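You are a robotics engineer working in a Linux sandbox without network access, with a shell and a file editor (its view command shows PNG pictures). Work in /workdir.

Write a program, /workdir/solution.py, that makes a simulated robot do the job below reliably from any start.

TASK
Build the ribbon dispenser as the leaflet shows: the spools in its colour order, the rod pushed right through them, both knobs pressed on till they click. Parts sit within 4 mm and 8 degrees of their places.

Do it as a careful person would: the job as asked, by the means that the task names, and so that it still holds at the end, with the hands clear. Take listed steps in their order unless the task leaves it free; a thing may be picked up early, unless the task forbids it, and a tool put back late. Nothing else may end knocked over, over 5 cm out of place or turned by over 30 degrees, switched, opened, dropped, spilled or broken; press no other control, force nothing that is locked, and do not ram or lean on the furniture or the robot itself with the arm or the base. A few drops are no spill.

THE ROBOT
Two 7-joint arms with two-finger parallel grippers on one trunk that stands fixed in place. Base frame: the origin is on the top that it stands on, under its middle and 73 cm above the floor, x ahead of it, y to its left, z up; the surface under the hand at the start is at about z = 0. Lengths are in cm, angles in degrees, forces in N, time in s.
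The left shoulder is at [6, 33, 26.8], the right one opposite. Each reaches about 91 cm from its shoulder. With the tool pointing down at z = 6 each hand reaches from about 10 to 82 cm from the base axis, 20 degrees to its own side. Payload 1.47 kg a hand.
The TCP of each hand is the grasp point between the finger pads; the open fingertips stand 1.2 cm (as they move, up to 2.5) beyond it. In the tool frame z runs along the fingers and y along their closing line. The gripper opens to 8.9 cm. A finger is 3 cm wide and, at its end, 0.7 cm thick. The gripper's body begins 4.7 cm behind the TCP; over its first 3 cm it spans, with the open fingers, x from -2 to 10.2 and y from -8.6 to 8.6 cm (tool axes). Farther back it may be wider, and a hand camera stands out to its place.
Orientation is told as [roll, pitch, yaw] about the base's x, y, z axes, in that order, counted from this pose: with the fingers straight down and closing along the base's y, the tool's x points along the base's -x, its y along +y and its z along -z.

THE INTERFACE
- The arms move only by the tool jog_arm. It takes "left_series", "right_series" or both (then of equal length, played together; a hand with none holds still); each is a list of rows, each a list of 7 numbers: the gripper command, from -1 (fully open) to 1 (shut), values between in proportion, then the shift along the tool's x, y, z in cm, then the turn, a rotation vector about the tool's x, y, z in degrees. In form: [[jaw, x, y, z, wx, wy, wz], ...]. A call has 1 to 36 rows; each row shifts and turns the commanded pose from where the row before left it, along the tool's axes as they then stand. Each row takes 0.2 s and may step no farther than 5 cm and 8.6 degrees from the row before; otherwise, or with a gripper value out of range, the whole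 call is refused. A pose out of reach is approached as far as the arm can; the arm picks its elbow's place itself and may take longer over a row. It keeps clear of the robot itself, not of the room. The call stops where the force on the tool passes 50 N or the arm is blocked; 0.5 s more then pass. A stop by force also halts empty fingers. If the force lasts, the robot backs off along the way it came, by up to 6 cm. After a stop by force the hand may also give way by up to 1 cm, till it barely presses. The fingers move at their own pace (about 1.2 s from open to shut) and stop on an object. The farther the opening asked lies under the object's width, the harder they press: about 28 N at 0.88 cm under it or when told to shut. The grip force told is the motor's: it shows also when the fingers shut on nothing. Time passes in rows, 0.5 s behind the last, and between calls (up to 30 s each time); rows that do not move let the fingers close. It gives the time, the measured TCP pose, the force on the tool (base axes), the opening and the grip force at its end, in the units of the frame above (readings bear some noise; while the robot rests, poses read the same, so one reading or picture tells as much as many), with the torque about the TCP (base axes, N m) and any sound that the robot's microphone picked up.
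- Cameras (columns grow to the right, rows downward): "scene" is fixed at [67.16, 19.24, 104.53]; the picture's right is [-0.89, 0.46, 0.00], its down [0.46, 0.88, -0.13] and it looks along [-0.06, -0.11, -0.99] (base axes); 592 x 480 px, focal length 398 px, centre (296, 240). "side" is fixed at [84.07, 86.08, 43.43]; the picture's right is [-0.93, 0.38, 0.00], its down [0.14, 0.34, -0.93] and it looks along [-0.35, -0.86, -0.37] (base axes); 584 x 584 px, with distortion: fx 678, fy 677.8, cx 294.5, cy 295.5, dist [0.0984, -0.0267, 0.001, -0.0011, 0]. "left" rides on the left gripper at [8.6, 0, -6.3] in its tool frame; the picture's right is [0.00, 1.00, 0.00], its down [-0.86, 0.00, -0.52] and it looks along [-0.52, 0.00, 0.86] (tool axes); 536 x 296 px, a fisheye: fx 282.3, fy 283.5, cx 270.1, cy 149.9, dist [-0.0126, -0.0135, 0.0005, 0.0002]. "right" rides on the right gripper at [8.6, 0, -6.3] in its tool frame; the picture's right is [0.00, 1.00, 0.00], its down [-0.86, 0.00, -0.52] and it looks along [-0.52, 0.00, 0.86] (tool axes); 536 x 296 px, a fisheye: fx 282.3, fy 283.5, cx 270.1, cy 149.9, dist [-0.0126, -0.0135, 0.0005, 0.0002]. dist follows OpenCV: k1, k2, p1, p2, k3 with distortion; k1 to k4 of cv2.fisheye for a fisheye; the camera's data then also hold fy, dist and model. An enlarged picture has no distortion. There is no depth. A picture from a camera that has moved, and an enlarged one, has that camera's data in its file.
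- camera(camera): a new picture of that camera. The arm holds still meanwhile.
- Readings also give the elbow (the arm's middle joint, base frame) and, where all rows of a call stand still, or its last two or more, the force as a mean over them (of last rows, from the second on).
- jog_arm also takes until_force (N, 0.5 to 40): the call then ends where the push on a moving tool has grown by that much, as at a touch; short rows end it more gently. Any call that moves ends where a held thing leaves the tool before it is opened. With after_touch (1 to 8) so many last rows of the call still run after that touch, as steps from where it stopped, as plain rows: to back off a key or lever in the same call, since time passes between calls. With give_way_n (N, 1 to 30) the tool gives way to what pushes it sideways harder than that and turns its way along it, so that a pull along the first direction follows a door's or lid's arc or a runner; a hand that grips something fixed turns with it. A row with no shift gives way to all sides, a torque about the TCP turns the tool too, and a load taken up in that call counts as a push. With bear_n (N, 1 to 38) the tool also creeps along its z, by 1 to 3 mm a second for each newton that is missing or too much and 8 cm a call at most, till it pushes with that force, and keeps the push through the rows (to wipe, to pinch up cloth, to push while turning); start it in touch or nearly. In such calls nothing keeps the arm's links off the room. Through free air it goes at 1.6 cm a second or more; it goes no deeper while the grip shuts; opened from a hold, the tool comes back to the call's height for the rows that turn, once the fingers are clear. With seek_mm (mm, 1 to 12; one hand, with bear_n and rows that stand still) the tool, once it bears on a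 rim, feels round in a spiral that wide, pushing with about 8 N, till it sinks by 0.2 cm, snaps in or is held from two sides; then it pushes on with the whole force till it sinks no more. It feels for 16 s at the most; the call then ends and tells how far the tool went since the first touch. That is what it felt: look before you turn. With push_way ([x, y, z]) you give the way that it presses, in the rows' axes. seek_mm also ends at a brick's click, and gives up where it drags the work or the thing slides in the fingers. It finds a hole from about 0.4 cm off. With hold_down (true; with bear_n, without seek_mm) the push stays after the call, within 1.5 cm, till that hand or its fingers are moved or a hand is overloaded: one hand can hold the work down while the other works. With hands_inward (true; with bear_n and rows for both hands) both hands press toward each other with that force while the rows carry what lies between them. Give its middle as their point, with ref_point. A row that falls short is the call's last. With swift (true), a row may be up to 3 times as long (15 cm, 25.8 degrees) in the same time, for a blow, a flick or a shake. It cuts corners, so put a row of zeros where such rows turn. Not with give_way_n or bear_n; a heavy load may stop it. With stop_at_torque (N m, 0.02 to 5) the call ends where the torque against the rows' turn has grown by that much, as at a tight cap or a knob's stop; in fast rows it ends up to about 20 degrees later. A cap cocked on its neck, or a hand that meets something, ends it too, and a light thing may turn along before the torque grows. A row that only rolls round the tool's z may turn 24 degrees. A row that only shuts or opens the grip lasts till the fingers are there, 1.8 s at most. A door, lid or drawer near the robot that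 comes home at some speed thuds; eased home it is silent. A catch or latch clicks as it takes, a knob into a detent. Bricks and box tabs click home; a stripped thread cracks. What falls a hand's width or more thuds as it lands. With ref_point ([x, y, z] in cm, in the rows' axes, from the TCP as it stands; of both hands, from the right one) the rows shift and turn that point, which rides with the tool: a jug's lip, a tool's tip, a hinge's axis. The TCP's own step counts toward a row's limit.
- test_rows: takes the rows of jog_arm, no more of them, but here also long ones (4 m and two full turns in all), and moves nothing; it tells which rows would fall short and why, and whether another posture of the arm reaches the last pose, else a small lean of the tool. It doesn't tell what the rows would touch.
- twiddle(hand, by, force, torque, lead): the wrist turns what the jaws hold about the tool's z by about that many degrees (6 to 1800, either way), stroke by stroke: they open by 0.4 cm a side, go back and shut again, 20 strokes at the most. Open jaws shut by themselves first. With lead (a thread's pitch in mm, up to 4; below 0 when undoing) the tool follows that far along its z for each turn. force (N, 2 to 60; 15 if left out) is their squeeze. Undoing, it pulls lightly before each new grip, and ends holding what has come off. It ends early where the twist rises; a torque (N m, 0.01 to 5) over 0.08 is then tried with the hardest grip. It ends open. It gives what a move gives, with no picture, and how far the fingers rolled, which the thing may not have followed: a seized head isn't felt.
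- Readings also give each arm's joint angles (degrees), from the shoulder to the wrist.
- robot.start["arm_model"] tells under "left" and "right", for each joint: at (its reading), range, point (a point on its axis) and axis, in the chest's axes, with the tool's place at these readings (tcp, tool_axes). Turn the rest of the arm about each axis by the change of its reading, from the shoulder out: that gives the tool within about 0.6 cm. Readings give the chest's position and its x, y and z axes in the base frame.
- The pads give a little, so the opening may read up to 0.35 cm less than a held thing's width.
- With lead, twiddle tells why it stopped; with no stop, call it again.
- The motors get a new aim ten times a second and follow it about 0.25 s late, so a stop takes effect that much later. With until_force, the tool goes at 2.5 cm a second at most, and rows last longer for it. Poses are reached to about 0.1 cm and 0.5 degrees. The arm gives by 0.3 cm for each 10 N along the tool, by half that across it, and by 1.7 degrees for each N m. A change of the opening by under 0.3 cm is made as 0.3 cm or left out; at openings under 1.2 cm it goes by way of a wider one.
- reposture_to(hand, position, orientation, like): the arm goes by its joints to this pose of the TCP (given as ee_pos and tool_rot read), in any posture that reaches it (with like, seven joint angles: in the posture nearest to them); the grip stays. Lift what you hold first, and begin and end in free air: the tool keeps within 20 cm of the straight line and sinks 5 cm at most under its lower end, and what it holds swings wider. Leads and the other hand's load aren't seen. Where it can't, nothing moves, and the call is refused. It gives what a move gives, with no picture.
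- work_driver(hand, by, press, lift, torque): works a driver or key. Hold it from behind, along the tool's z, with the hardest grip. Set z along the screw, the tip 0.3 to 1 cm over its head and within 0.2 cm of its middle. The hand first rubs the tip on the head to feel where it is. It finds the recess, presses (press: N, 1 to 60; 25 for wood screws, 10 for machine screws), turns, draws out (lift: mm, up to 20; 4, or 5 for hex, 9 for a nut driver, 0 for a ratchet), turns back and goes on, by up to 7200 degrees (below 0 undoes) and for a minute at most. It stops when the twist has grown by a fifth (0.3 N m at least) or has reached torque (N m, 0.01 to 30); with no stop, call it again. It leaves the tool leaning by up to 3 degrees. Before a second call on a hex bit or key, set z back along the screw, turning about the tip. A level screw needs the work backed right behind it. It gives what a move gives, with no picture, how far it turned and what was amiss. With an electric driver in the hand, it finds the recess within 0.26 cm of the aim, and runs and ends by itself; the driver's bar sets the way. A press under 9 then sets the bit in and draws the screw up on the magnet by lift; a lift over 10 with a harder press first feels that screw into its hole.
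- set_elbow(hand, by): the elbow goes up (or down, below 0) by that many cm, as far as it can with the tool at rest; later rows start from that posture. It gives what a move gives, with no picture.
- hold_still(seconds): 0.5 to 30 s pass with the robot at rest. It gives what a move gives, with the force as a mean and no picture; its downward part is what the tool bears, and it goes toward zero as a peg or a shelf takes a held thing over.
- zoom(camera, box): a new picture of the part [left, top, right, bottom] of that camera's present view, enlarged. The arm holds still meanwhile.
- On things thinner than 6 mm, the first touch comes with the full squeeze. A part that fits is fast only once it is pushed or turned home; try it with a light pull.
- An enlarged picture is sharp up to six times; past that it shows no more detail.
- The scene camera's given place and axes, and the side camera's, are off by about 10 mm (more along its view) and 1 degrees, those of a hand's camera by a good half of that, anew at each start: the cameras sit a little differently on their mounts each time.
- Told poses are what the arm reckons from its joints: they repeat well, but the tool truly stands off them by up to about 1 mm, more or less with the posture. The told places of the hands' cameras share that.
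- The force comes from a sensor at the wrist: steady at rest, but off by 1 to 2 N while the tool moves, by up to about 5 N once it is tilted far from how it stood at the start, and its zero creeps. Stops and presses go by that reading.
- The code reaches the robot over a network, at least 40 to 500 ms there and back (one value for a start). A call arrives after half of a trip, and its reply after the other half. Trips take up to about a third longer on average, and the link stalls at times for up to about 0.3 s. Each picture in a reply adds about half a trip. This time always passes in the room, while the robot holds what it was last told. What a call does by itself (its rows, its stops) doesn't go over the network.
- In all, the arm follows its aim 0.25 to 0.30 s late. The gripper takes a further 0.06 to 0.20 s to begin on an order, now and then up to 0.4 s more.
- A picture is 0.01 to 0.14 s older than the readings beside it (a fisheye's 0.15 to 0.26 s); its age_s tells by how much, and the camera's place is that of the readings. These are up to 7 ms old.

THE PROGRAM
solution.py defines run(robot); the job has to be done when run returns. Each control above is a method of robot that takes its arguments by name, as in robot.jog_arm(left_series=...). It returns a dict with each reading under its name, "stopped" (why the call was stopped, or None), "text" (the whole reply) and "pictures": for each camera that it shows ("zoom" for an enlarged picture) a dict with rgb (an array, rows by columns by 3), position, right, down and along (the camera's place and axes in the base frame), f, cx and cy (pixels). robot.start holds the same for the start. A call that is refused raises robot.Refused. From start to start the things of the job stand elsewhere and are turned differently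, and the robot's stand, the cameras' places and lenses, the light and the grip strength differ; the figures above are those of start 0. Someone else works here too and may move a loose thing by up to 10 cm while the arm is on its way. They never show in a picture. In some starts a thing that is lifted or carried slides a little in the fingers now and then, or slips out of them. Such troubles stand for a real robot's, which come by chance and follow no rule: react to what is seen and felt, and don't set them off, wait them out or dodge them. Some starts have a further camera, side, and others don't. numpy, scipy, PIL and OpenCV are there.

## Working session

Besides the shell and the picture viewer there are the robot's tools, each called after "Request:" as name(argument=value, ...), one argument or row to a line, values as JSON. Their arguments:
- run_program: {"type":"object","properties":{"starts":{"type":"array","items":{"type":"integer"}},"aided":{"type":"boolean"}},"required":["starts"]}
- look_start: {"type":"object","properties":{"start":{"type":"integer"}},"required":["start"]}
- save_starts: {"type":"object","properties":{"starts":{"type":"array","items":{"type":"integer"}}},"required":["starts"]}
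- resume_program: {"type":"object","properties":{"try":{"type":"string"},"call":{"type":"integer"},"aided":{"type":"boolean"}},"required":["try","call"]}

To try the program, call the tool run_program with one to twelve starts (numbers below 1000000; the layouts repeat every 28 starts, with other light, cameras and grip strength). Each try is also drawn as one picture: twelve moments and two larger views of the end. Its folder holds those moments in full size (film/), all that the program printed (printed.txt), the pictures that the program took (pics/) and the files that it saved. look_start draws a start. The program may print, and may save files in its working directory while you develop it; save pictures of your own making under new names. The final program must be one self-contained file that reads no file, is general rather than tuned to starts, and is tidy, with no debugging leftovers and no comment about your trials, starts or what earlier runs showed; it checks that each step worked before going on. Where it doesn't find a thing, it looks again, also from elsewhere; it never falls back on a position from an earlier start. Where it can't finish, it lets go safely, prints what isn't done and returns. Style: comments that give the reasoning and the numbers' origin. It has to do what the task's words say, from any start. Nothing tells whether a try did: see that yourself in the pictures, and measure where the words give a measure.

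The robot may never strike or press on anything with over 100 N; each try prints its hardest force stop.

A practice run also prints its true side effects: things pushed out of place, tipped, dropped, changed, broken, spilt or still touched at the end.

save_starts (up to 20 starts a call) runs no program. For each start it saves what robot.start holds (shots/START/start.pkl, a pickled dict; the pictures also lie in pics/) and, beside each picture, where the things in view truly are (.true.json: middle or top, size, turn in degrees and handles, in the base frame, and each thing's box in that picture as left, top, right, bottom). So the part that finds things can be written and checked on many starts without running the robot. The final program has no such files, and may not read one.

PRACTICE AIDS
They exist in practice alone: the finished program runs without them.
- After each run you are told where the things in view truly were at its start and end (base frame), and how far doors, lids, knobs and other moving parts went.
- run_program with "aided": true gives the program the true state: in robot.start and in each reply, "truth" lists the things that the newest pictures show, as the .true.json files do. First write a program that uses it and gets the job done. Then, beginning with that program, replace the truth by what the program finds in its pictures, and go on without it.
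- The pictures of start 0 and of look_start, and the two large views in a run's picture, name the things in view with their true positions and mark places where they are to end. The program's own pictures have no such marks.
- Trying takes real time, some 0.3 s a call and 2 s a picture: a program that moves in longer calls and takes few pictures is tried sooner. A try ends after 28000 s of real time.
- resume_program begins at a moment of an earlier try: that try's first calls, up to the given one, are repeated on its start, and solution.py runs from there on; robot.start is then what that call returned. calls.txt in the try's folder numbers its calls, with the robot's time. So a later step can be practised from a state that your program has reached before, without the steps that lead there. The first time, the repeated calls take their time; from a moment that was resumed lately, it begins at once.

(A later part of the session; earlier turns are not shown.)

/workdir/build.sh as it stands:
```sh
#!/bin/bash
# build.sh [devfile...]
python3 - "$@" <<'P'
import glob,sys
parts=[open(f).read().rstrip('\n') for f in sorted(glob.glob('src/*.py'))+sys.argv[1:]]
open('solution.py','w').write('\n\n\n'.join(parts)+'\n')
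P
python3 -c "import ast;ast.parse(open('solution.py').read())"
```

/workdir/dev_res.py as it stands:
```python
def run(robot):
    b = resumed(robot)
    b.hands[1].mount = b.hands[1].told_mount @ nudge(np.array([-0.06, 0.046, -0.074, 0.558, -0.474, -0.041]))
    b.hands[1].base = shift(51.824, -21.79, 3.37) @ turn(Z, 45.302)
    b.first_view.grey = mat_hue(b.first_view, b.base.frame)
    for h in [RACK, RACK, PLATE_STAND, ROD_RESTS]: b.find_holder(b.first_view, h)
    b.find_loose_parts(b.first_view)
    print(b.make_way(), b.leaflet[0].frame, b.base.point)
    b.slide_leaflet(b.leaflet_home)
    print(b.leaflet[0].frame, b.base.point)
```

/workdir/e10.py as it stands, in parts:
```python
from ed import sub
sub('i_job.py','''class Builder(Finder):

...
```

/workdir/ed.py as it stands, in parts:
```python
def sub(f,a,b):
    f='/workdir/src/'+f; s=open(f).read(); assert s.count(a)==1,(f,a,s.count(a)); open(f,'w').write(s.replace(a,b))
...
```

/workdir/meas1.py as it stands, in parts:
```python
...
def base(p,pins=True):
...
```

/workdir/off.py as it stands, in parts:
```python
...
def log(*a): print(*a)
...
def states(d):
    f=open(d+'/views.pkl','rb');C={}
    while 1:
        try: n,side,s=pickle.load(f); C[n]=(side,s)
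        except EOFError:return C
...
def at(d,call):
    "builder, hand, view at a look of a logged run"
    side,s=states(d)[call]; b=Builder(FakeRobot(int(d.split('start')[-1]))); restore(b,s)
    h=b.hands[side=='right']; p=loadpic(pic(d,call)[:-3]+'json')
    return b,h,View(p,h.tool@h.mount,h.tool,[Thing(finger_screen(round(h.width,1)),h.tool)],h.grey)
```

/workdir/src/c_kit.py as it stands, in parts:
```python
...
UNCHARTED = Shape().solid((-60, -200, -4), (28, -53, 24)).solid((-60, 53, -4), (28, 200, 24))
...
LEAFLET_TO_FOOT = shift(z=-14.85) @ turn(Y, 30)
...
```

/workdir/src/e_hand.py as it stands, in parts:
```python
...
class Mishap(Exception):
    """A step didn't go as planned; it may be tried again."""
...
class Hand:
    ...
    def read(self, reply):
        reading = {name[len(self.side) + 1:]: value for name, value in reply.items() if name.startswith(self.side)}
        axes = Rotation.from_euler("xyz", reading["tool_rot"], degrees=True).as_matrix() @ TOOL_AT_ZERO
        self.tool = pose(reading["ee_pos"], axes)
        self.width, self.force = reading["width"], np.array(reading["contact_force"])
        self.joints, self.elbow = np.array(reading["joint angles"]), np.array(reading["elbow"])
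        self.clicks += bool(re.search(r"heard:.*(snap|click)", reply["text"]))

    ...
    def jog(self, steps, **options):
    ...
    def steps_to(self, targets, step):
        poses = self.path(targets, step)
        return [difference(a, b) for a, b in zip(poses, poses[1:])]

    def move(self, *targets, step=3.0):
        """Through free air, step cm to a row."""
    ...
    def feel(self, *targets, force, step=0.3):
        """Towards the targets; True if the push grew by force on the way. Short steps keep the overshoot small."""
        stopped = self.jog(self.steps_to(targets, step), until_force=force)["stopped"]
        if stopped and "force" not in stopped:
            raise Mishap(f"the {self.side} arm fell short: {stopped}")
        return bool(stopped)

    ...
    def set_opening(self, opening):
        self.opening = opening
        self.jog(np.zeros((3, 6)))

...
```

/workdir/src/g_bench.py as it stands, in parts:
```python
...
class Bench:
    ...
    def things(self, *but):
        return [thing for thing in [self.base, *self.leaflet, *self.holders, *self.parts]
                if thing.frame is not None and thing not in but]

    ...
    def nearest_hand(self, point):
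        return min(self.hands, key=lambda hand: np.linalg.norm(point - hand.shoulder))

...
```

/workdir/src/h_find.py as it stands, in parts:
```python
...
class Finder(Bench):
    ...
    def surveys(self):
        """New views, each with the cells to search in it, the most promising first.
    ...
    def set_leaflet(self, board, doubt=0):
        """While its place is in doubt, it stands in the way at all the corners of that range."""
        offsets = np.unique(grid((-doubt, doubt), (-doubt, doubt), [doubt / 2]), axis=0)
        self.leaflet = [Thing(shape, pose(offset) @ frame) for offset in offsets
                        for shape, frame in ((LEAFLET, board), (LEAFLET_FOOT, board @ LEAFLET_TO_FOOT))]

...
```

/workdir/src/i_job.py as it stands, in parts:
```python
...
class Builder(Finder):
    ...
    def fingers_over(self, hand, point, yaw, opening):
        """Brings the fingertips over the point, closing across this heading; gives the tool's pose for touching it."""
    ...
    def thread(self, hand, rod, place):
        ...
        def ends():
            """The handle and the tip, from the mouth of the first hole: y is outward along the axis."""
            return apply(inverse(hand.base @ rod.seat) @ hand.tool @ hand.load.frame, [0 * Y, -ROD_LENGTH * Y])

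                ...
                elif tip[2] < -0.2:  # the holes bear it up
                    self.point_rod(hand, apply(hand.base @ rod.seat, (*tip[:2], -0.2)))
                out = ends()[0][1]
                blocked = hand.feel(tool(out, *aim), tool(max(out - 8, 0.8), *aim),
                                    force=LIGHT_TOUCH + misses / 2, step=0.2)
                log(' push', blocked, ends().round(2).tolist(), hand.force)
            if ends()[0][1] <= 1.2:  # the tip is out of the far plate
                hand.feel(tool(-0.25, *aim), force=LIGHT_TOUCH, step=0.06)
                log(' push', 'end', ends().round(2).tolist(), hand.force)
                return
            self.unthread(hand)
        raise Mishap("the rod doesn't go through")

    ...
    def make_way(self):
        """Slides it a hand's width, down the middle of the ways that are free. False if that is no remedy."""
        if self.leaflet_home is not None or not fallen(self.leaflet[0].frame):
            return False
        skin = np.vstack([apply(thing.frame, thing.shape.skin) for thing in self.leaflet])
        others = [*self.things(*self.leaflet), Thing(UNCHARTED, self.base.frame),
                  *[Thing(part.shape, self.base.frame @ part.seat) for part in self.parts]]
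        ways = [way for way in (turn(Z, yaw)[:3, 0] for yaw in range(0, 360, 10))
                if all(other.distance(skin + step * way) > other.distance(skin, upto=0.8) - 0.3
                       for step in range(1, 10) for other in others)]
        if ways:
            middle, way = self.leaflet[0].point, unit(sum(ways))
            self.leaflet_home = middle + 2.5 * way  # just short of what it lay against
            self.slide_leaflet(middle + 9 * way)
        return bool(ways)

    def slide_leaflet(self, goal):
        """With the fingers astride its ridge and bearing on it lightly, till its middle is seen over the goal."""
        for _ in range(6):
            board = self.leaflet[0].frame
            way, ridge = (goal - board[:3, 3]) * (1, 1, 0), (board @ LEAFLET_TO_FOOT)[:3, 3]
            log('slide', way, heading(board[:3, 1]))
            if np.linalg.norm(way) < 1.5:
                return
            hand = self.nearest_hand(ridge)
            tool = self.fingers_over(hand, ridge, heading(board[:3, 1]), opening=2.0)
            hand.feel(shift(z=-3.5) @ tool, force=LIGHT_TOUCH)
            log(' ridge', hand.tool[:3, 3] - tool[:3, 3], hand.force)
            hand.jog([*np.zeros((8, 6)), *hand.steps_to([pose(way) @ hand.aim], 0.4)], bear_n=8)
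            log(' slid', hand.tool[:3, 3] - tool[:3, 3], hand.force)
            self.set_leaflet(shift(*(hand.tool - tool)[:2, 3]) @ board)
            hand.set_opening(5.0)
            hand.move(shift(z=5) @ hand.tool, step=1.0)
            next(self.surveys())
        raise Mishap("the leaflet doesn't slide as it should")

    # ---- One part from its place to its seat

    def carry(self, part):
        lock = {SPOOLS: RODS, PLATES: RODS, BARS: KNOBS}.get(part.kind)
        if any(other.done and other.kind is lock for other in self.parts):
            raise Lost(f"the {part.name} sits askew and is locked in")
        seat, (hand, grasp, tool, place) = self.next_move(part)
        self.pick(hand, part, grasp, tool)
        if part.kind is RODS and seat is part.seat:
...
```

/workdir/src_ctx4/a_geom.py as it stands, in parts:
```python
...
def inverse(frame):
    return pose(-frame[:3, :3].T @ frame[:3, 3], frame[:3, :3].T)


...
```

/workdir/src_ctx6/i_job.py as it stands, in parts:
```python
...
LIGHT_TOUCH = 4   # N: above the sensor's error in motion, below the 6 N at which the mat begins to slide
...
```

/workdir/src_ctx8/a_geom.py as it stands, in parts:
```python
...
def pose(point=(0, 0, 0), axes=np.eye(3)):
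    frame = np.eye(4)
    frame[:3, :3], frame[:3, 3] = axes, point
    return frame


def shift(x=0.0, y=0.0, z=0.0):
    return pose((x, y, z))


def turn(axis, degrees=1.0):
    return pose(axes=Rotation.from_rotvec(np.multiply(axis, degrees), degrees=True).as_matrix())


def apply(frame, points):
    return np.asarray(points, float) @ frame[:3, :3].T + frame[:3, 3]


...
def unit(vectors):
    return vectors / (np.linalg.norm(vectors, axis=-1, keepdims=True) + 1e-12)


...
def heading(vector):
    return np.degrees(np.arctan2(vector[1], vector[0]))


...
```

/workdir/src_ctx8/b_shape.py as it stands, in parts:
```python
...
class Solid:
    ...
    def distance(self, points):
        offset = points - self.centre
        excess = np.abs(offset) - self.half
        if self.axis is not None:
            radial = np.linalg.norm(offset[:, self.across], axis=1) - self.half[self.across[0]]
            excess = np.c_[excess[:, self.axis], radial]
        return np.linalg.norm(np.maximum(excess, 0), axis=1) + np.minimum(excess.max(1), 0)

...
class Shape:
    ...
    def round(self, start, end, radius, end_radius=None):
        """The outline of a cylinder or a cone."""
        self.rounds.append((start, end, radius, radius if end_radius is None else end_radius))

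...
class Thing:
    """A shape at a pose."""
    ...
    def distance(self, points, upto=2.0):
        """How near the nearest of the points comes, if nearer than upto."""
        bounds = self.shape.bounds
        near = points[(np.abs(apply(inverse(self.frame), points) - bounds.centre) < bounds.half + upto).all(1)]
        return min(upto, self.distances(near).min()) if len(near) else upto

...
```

View /workdir/v.png

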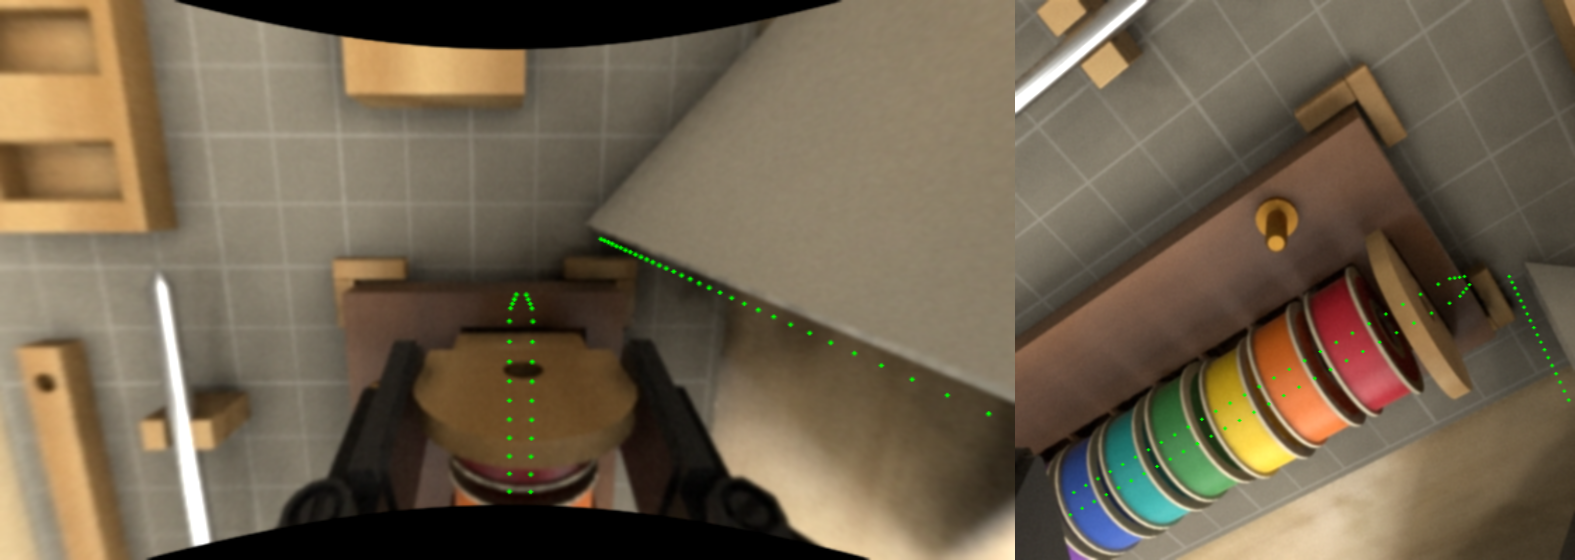

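```bash
cd /workdir && python3 - <<'E'
from ed import sub
sub('i_job.py','''                log(' push', 'end', ends().round(2).tolist(), hand.force)
                return
''','''                log(' push', 'end', ends().round(2).tolist(), hand.force)
            if ends()[0][1] < 0.2:
                return
''')
s=open('src/i_job.py').read()
a=s.index('        if ways:\n'); b=s.index("    # ---- One part from its place")
s=s[:a]+'''        if ways:
            board, way = self.leaflet[0].frame, unit(sum(ways))
            self.leaflet_home = pose(3 * way) @ board  # short of what it lay against, and within the 5 cm allowed
            self.slide_leaflet(pose(9 * way) @ board)
        return bool(ways)

    def slide_leaflet(self, goal):
        """With the fingers astride its ridge and bearing on it lightly, till it is seen at the goal.

        It may slew on the way, so it is led by the end that is near the work.
        """
        for _ in range(6):
            board = self.leaflet[0].frame
            yaw, way = heading(board[:3, 1]), (goal - board)[:3, 3] * (1, 1, 0)
            log('slide', way, yaw)
            if np.linalg.norm(way) < 1.2:
                return
            ridge = apply(board @ LEAFLET_TO_FOOT, [-12 * Y, 12 * Y])
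            spot = ridge[np.linalg.norm(ridge - self.base.point, axis=1).argmin()]
            hand, middle = self.nearest_hand(spot), pose(board[:3, 3])
            tool = self.fingers_over(hand, spot, yaw, opening=2.0)
            hand.feel(shift(z=-3.5) @ tool, force=LIGHT_TOUCH)
            log(' ridge', hand.tool[:3, 3] - tool[:3, 3], hand.force)
            end = pose(way) @ middle @ turn(Z, heading(goal[:3, 1]) - yaw) @ inverse(middle) @ hand.aim
            hand.jog([*np.zeros((8, 6)), *hand.steps_to([end], 0.4)], bear_n=6)  # the push builds up in the still rows
            log(' slid', hand.tool[:3, 3] - tool[:3, 3], hand.force)
            self.set_leaflet(shift(*(hand.tool - tool)[:2, 3]) @ board)
            hand.set_opening(5.0)
            hand.move(shift(z=5) @ hand.tool, step=1.0)
            next(self.surveys())
        raise Mishap("the leaflet doesn't slide as it should")

'''+s[b:]
open('src/i_job.py','w').write(s)
E
cat > t35.py <<'E'
exec(open('off.py').read())
for d in ('runs/035_start2061','runs/035_start2089','runs/035_start2117'):
    S=states(d); n0=[n for n in S if len(S[n][1]['leaflet'])==2][0]; L=S[n0][1]['leaflet'][0]
    n1=[n for n in S if S[n][1]['holders']][0]; b=at(d,n1)[0]; b.set_leaflet(L)
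    skin = np.vstack([apply(thing.frame, thing.shape.skin) for thing in b.leaflet])
    others = [*b.things(*b.leaflet), Thing(UNCHARTED, b.base.frame), *[Thing(part.shape, b.base.frame @ part.seat) for part in b.parts]]
    print(d,[(i,round(float(o.distance(skin)),1)) for i,o in enumerate(others) if o.distance(skin)<1.5])
    for yaw in range(230,271,10):
        way=turn(Z,yaw)[:3,0]
        print(yaw,[(i,round(float(d),1)) for i,o in enumerate(others) if (d:=min(o.distance(skin+s*way) for s in range(1,10)))<1.5],[(i,round(float(d),1)) for i,o in enumerate(others) if (d:=min(o.distance(skin+s*way) for s in range(3,10)))<1.5])
E
python3 t35.py
```

```text
runs/035_start2061 [(0, 0.4), (3, -0.7), (15, 0.7)]
230 [(0, 0.5), (3, -0.6), (15, 1.1), (34, 1.5)] [(0, 0.9), (3, 0.4), (34, 1.5)]
240 [(0, 0.6), (3, -0.6), (15, 1.1)] [(0, 1.5), (3, 0.2)]
250 [(0, 0.8), (3, -0.6), (15, 1.0)] [(3, 0.0)]
260 [(0, 0.9), (3, -0.7), (15, 0.9), (21, 1.2)] [(3, -0.4), (15, 1.1), (21, 1.2)]
270 [(0, 1.1), (3, -0.7), (15, 0.7), (21, -0.0)] [(3, -0.6), (15, 0.7), (21, -0.0)]
runs/035_start2089 [(0, 0.4), (3, -0.8), (15, 0.8)]
230 [(0, 0.4), (3, -0.5), (15, 1.3)] [(0, 0.9), (3, 0.5)]
240 [(0, 0.6), (3, -0.6), (15, 1.2)] [(0, 1.4), (3, 0.3)]
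250 [(0, 0.8), (3, -0.7), (15, 1.1)] [(3, 0.1)]
260 [(0, 0.9), (3, -0.7), (15, 1.0), (21, 1.1)] [(3, -0.3), (15, 1.2), (21, 1.1)]
270 [(0, 1.0), (3, -0.7), (15, 0.8), (21, -0.2)] [(3, -0.7), (15, 0.8), (21, -0.2)]
runs/035_start2117 [(0, 0.3), (3, -0.9), (16, 0.8)]
230 [(0, 0.3), (3, -0.5), (16, 1.4), (34, 1.4)] [(0, 0.8), (3, 0.5), (34, 1.4)]
240 [(0, 0.5), (3, -0.7), (16, 1.3)] [(0, 1.4), (3, 0.3)]
250 [(0, 0.7), (3, -0.8), (16, 1.2)] [(3, 0.1)]
260 [(0, 0.8), (3, -0.9), (16, 1.1), (21, 1.3)] [(3, -0.4), (16, 1.3), (21, 1.3)]
270 [(0, 1.0), (3, -0.9), (16, 0.8), (21, 0.1)] [(3, -0.8), (16, 0.8), (21, 0.1)]
```

```bash
cd /workdir && sed -i 's/b.leaflet\[0\].frame, b.base.point/apply(inverse(b.base.frame) @ b.leaflet[1].frame, (-19, 21, 0)), b.base.point/' dev_res.py && ./build.sh devlog.py dev_model.py dev_res.py; grep -n -B6 -A3 -E "#(89|533) " runs/035_start2019/log.txt | cut -c1-210
```

```text
39-loose second knob 0.93 [40.99 -1.42  1.1 ]
40-== red spool 0 call 85 t 142.4
41- off red spool 20.34 -0.79
42-plan red spool right 8.59 (([ 7.15, -6.99,  0.  ]), (129.85859144797706)) (([ 0., -0.,  0.]), (130.7183856633102)) 3463 2
43-  repostured right [ 24.8  15.8  -7.1 120.    2.7  43.8  -9.6] [ 56.7  20.5 -40.7 119.3  18.6  45.9 -20.8] [ 16.5  -23.2   52.78]
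44-  repostured right [ 56.7  20.5 -40.7 119.3  18.6  45.9 -20.8] [ 74.2  30.4 -60.9 118.   34.7  51.2 -31.9] [ 15.  -17.9  50.8]
45:   #89 reposture_to the right upper arm leant on something, up to 49 N / stopped (right hand): the arm was blocked (upper arm on something outside); the commanded pose is now the measured one
46-  repostured right [ 74.2  30.4 -60.9 118.   34.7  51.2 -31.9] [ 80.2  39.3 -69.9 116.9  44.9  56.8 -38. ] [ 14.2 -14.2  48.3]
47-   #90 jog_arm the right upper arm leant on something, up to 52 N
48-  repostured right [ 76.2  38.5 -67.  114.6  44.2  56.  -45.8] [ 78.5  42.2 -70.7 114.3  48.4  58.7 -48.2] [ 15.01 -13.4   47.29]
--
223-measure black spool 0.86 [ 43.95 -14.4    4.8 ] [ 0.12  0.06  0.12  0.12 -0.   -0.03]
224- off black spool 0.18 -0.0
225-== first end plate 0 call 529 t 853.6
226- off first end plate 17.51 -0.2
227-plan first end plate right 6.69 (([ 0.04, -0.1 ,  0.  ]), (-37.92118434313852)) (([-0.,  0.,  0.]), (-46.758478327193586)) 24 2
228-  repostured right [ 29.2  12.6 -17.6 123.4 -16.8  36.8 -23.8] [ 73.   25.3 -63.  123.4  14.   36.5 -45.6] [ 14.8  -20.42  52.32]
229:   #533 reposture_to the right upper arm leant on something, up to 56 N / stopped (right hand): the arm was blocked; the commanded pose is now the measured one
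230-  repostured right [ 73.   25.3 -63.  123.4  14.   36.5 -45.6] [ 77.5  32.4 -69.  122.8  25.3  39.5 -53.3] [ 14.51 -17.19  50.5 ]
231-  repostured right [ 73.6  32.3 -67.4 120.2  26.7  40.1 -49.7] [ 78.6  42.  -75.  118.8  40.6  45.6 -59. ] [ 15.1  -13.81  47.7 ]
232-  repostured right [ 39.1  58.3 -66.4  79.9  52.2  71.4 -11.1] [ 34.7  51.5 -55.8  80.8  41.7  66.   -6.7] [ 28.8  -22.5   42.69]
```

Request:
resume_program(
  try="runs/032_start2033",
  call=80,
)

```text
start 2033: the program ran to its end; ended at 415 s after 105 calls; force stops 0; side effects: none; picture: runs/036_start2033/film.png
truly, at the start (base frame, cm): dispenser end plate middle [75.0, -41.0, 4.7], turned 135.0 degrees; dispenser end plate middle [70.7, -36.7, 4.7], turned 135.0 degrees; red ribbon spool middle [79.2, -26.6, 4.0], turned 135.0 degrees; orange ribbon spool middle [44.0, 8.7, 4.0], turned 135.0 degrees; yellow ribbon spool middle [85.2, -32.5, 4.0], turned 135.0 degrees; green ribbon spool middle [50.0, 2.7, 4.0], turned 135.0 degrees; teal ribbon spool middle [76.3, -23.6, 4.0], turned 135.0 degrees; blue ribbon spool middle [38.1, 14.6, 4.0], turned 135.0 degrees; purple ribbon spool middle [88.1, -35.5, 4.0], turned 135.0 degrees; pink ribbon spool middle [41.0, 11.6, 4.0], turned 135.0 degrees; white ribbon spool middle [82.2, -29.5, 4.0], turned 135.0 degrees; black ribbon spool middle [47.0, 5.7, 4.0], turned 135.0 degrees; dispenser rod middle [60.8, -12.8, 3.1], turned 135.0 degrees; ribbon guide bar middle [65.1, -8.5, 1.6], turned 135.0 degrees; push-on knob middle [41.0, -1.4, 2.0], turned 135.0 degrees; push-on knob middle [36.1, 3.5, 2.0], turned 135.0 degrees
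truly, at the end (base frame, cm): dispenser end plate middle [75.0, -41.0, 4.7], turned 135.0 degrees; dispenser end plate middle [70.7, -36.7, 4.7], turned 135.0 degrees; red ribbon spool middle [79.2, -26.6, 4.0], turned 135.0 degrees; orange ribbon spool middle [44.0, 8.7, 4.0], turned 135.0 degrees; yellow ribbon spool middle [85.2, -32.5, 4.0], turned 135.0 degrees; green ribbon spool middle [50.0, 2.7, 4.0], turned 135.0 degrees; teal ribbon spool middle [76.3, -23.6, 4.0], turned 135.0 degrees; blue ribbon spool middle [38.1, 14.6, 4.0], turned 135.0 degrees; purple ribbon spool middle [88.1, -35.5, 4.0], turned 135.0 degrees; pink ribbon spool middle [41.0, 11.6, 4.0], turned 135.0 degrees; white ribbon spool middle [82.2, -29.5, 4.0], turned 135.0 degrees; black ribbon spool middle [47.0, 5.7, 4.0], turned 135.0 degrees; dispenser rod middle [60.8, -12.8, 3.1], turned 135.0 degrees; ribbon guide bar middle [65.1, -8.5, 1.6], turned 135.0 degrees; push-on knob middle [41.0, -1.4, 2.0], turned 135.0 degrees; push-on knob middle [36.1, 3.5, 2.0], turned 135.0 degrees
True [ -2.13 -17.32  -0.79] [ 51.69 -21.88   3.34]
[  2.39 -17.58  -1.92] [ 51.69 -21.88   3.34]
```

```bash
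cd /workdir && ls && wc -l src/*
```

```text
a.py
a.txt
an1.py
an2.py
an3.py
b.txt
build.sh
dev_aided.py
dev_drop.py
dev_model.py
dev_probe.py
dev_res.py
dev_sc.py
dev_x.py
devlog.py
e1.py
e10.py
e2.py
e3.py
e4.py
e5.py
e6.py
e7.py
e8.py
e9.py
ed.py
final.sh
fitlib.py
flt.sh
head.txt
leaflets.pkl
lib.py
link2.pkl
m.py
meas1.py
meas2.py
meas3.py
mkres.py
mont.py
off.py
p_base.pkl
pic.py
pics
pre.py
probe.py
runs
shots
solution.py
src
src_ctx4
src_ctx5
src_ctx6
src_ctx7
src_ctx8
src_old
st1.py
start0
t1.py
t10.py
t11.py
t12.py
t13.py
t14.py
t15.py
t16.py
t17.py
t18.py
t19.py
t2.py
t20.py
t21.py
t22.py
t23.py
t24.py
t25.py
t26.py
t27.py
t28.py
t29.py
t3.py
t30.py
t31.py
t32.py
t33.py
t34.py
t35.py
t4.py
t5.py
t6.py
t7.py
t8.py
t9.py
v
v.png
    86 src/a_geom.py
   140 src/b_shape.py
   169 src/c_kit.py
   305 src/d_vision.py
   305 src/e_hand.py
   124 src/f_plan.py
   221 src/g_bench.py
   274 src/h_find.py
   521 src/i_job.py
  2145 total
```

```bash
cd /workdir && cat final.sh build.sh && grep -n "steer_elbow\|ARM_ROOT" src/*.py
```

```text
#!/bin/bash
python3 - <<'P'
import glob,re
parts=[open(f).read().rstrip('\n') for f in sorted(glob.glob('src/*.py'))]
text=open('head.txt').read()+'\n'+'\n\n\n'.join(parts)+'\n'
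keep=[l for l in text.split('\n') if not re.match(r'\s*(log\(|for k, view in enumerate\(views\): save_view|robot = Spy|before = self\.joints)',l)]
text='\n'.join(keep).replace('for cost, hand, grasp, pick, place in sorted(plans','for _, hand, grasp, pick, place in sorted(plans')
open('solution.py','w').write(text)
import ast;ast.parse(text)
for i,l in enumerate(keep,1):
    if len(l)>120: print(i,len(l),l)
for w in ('log(','Spy','save_view','robot.n','robot.t'):
    for i,l in enumerate(keep,1):
        if w in l and 'np.log(' not in l: print('HOOK',i,l)
print(len(keep),'lines')
P
#!/bin/bash
# build.sh [devfile...]
python3 - "$@" <<'P'
import glob,sys
parts=[open(f).read().rstrip('\n') for f in sorted(glob.glob('src/*.py'))+sys.argv[1:]]
open('solution.py','w').write('\n\n\n'.join(parts)+'\n')
P
python3 -c "import ast;ast.parse(open('solution.py').read())"
src/g_bench.py:11:ARM_ROOT = np.array([(4, 0, 6.75), (4, 3, 6.75), (4, 6, 6.75), (3, 9, 6.9), (2, 12, 6.4), (0, 7, 6.3), (0, 10, 6.3)])
src/g_bench.py:62:        balls = spine[0] + ARM_ROOT[:, :2] @ [inward, upper]
src/g_bench.py:63:        return min([room, *[(thing.distances(balls) - ARM_ROOT[:, 2]).min() for thing in self.leaflet]])
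src/g_bench.py:109:                self.steer_elbow(hand, rooms[index], rooms[index + 1:][tight[index + 1:]].min(0))
src/g_bench.py:113:    def steer_elbow(self, hand, here, ahead):
```

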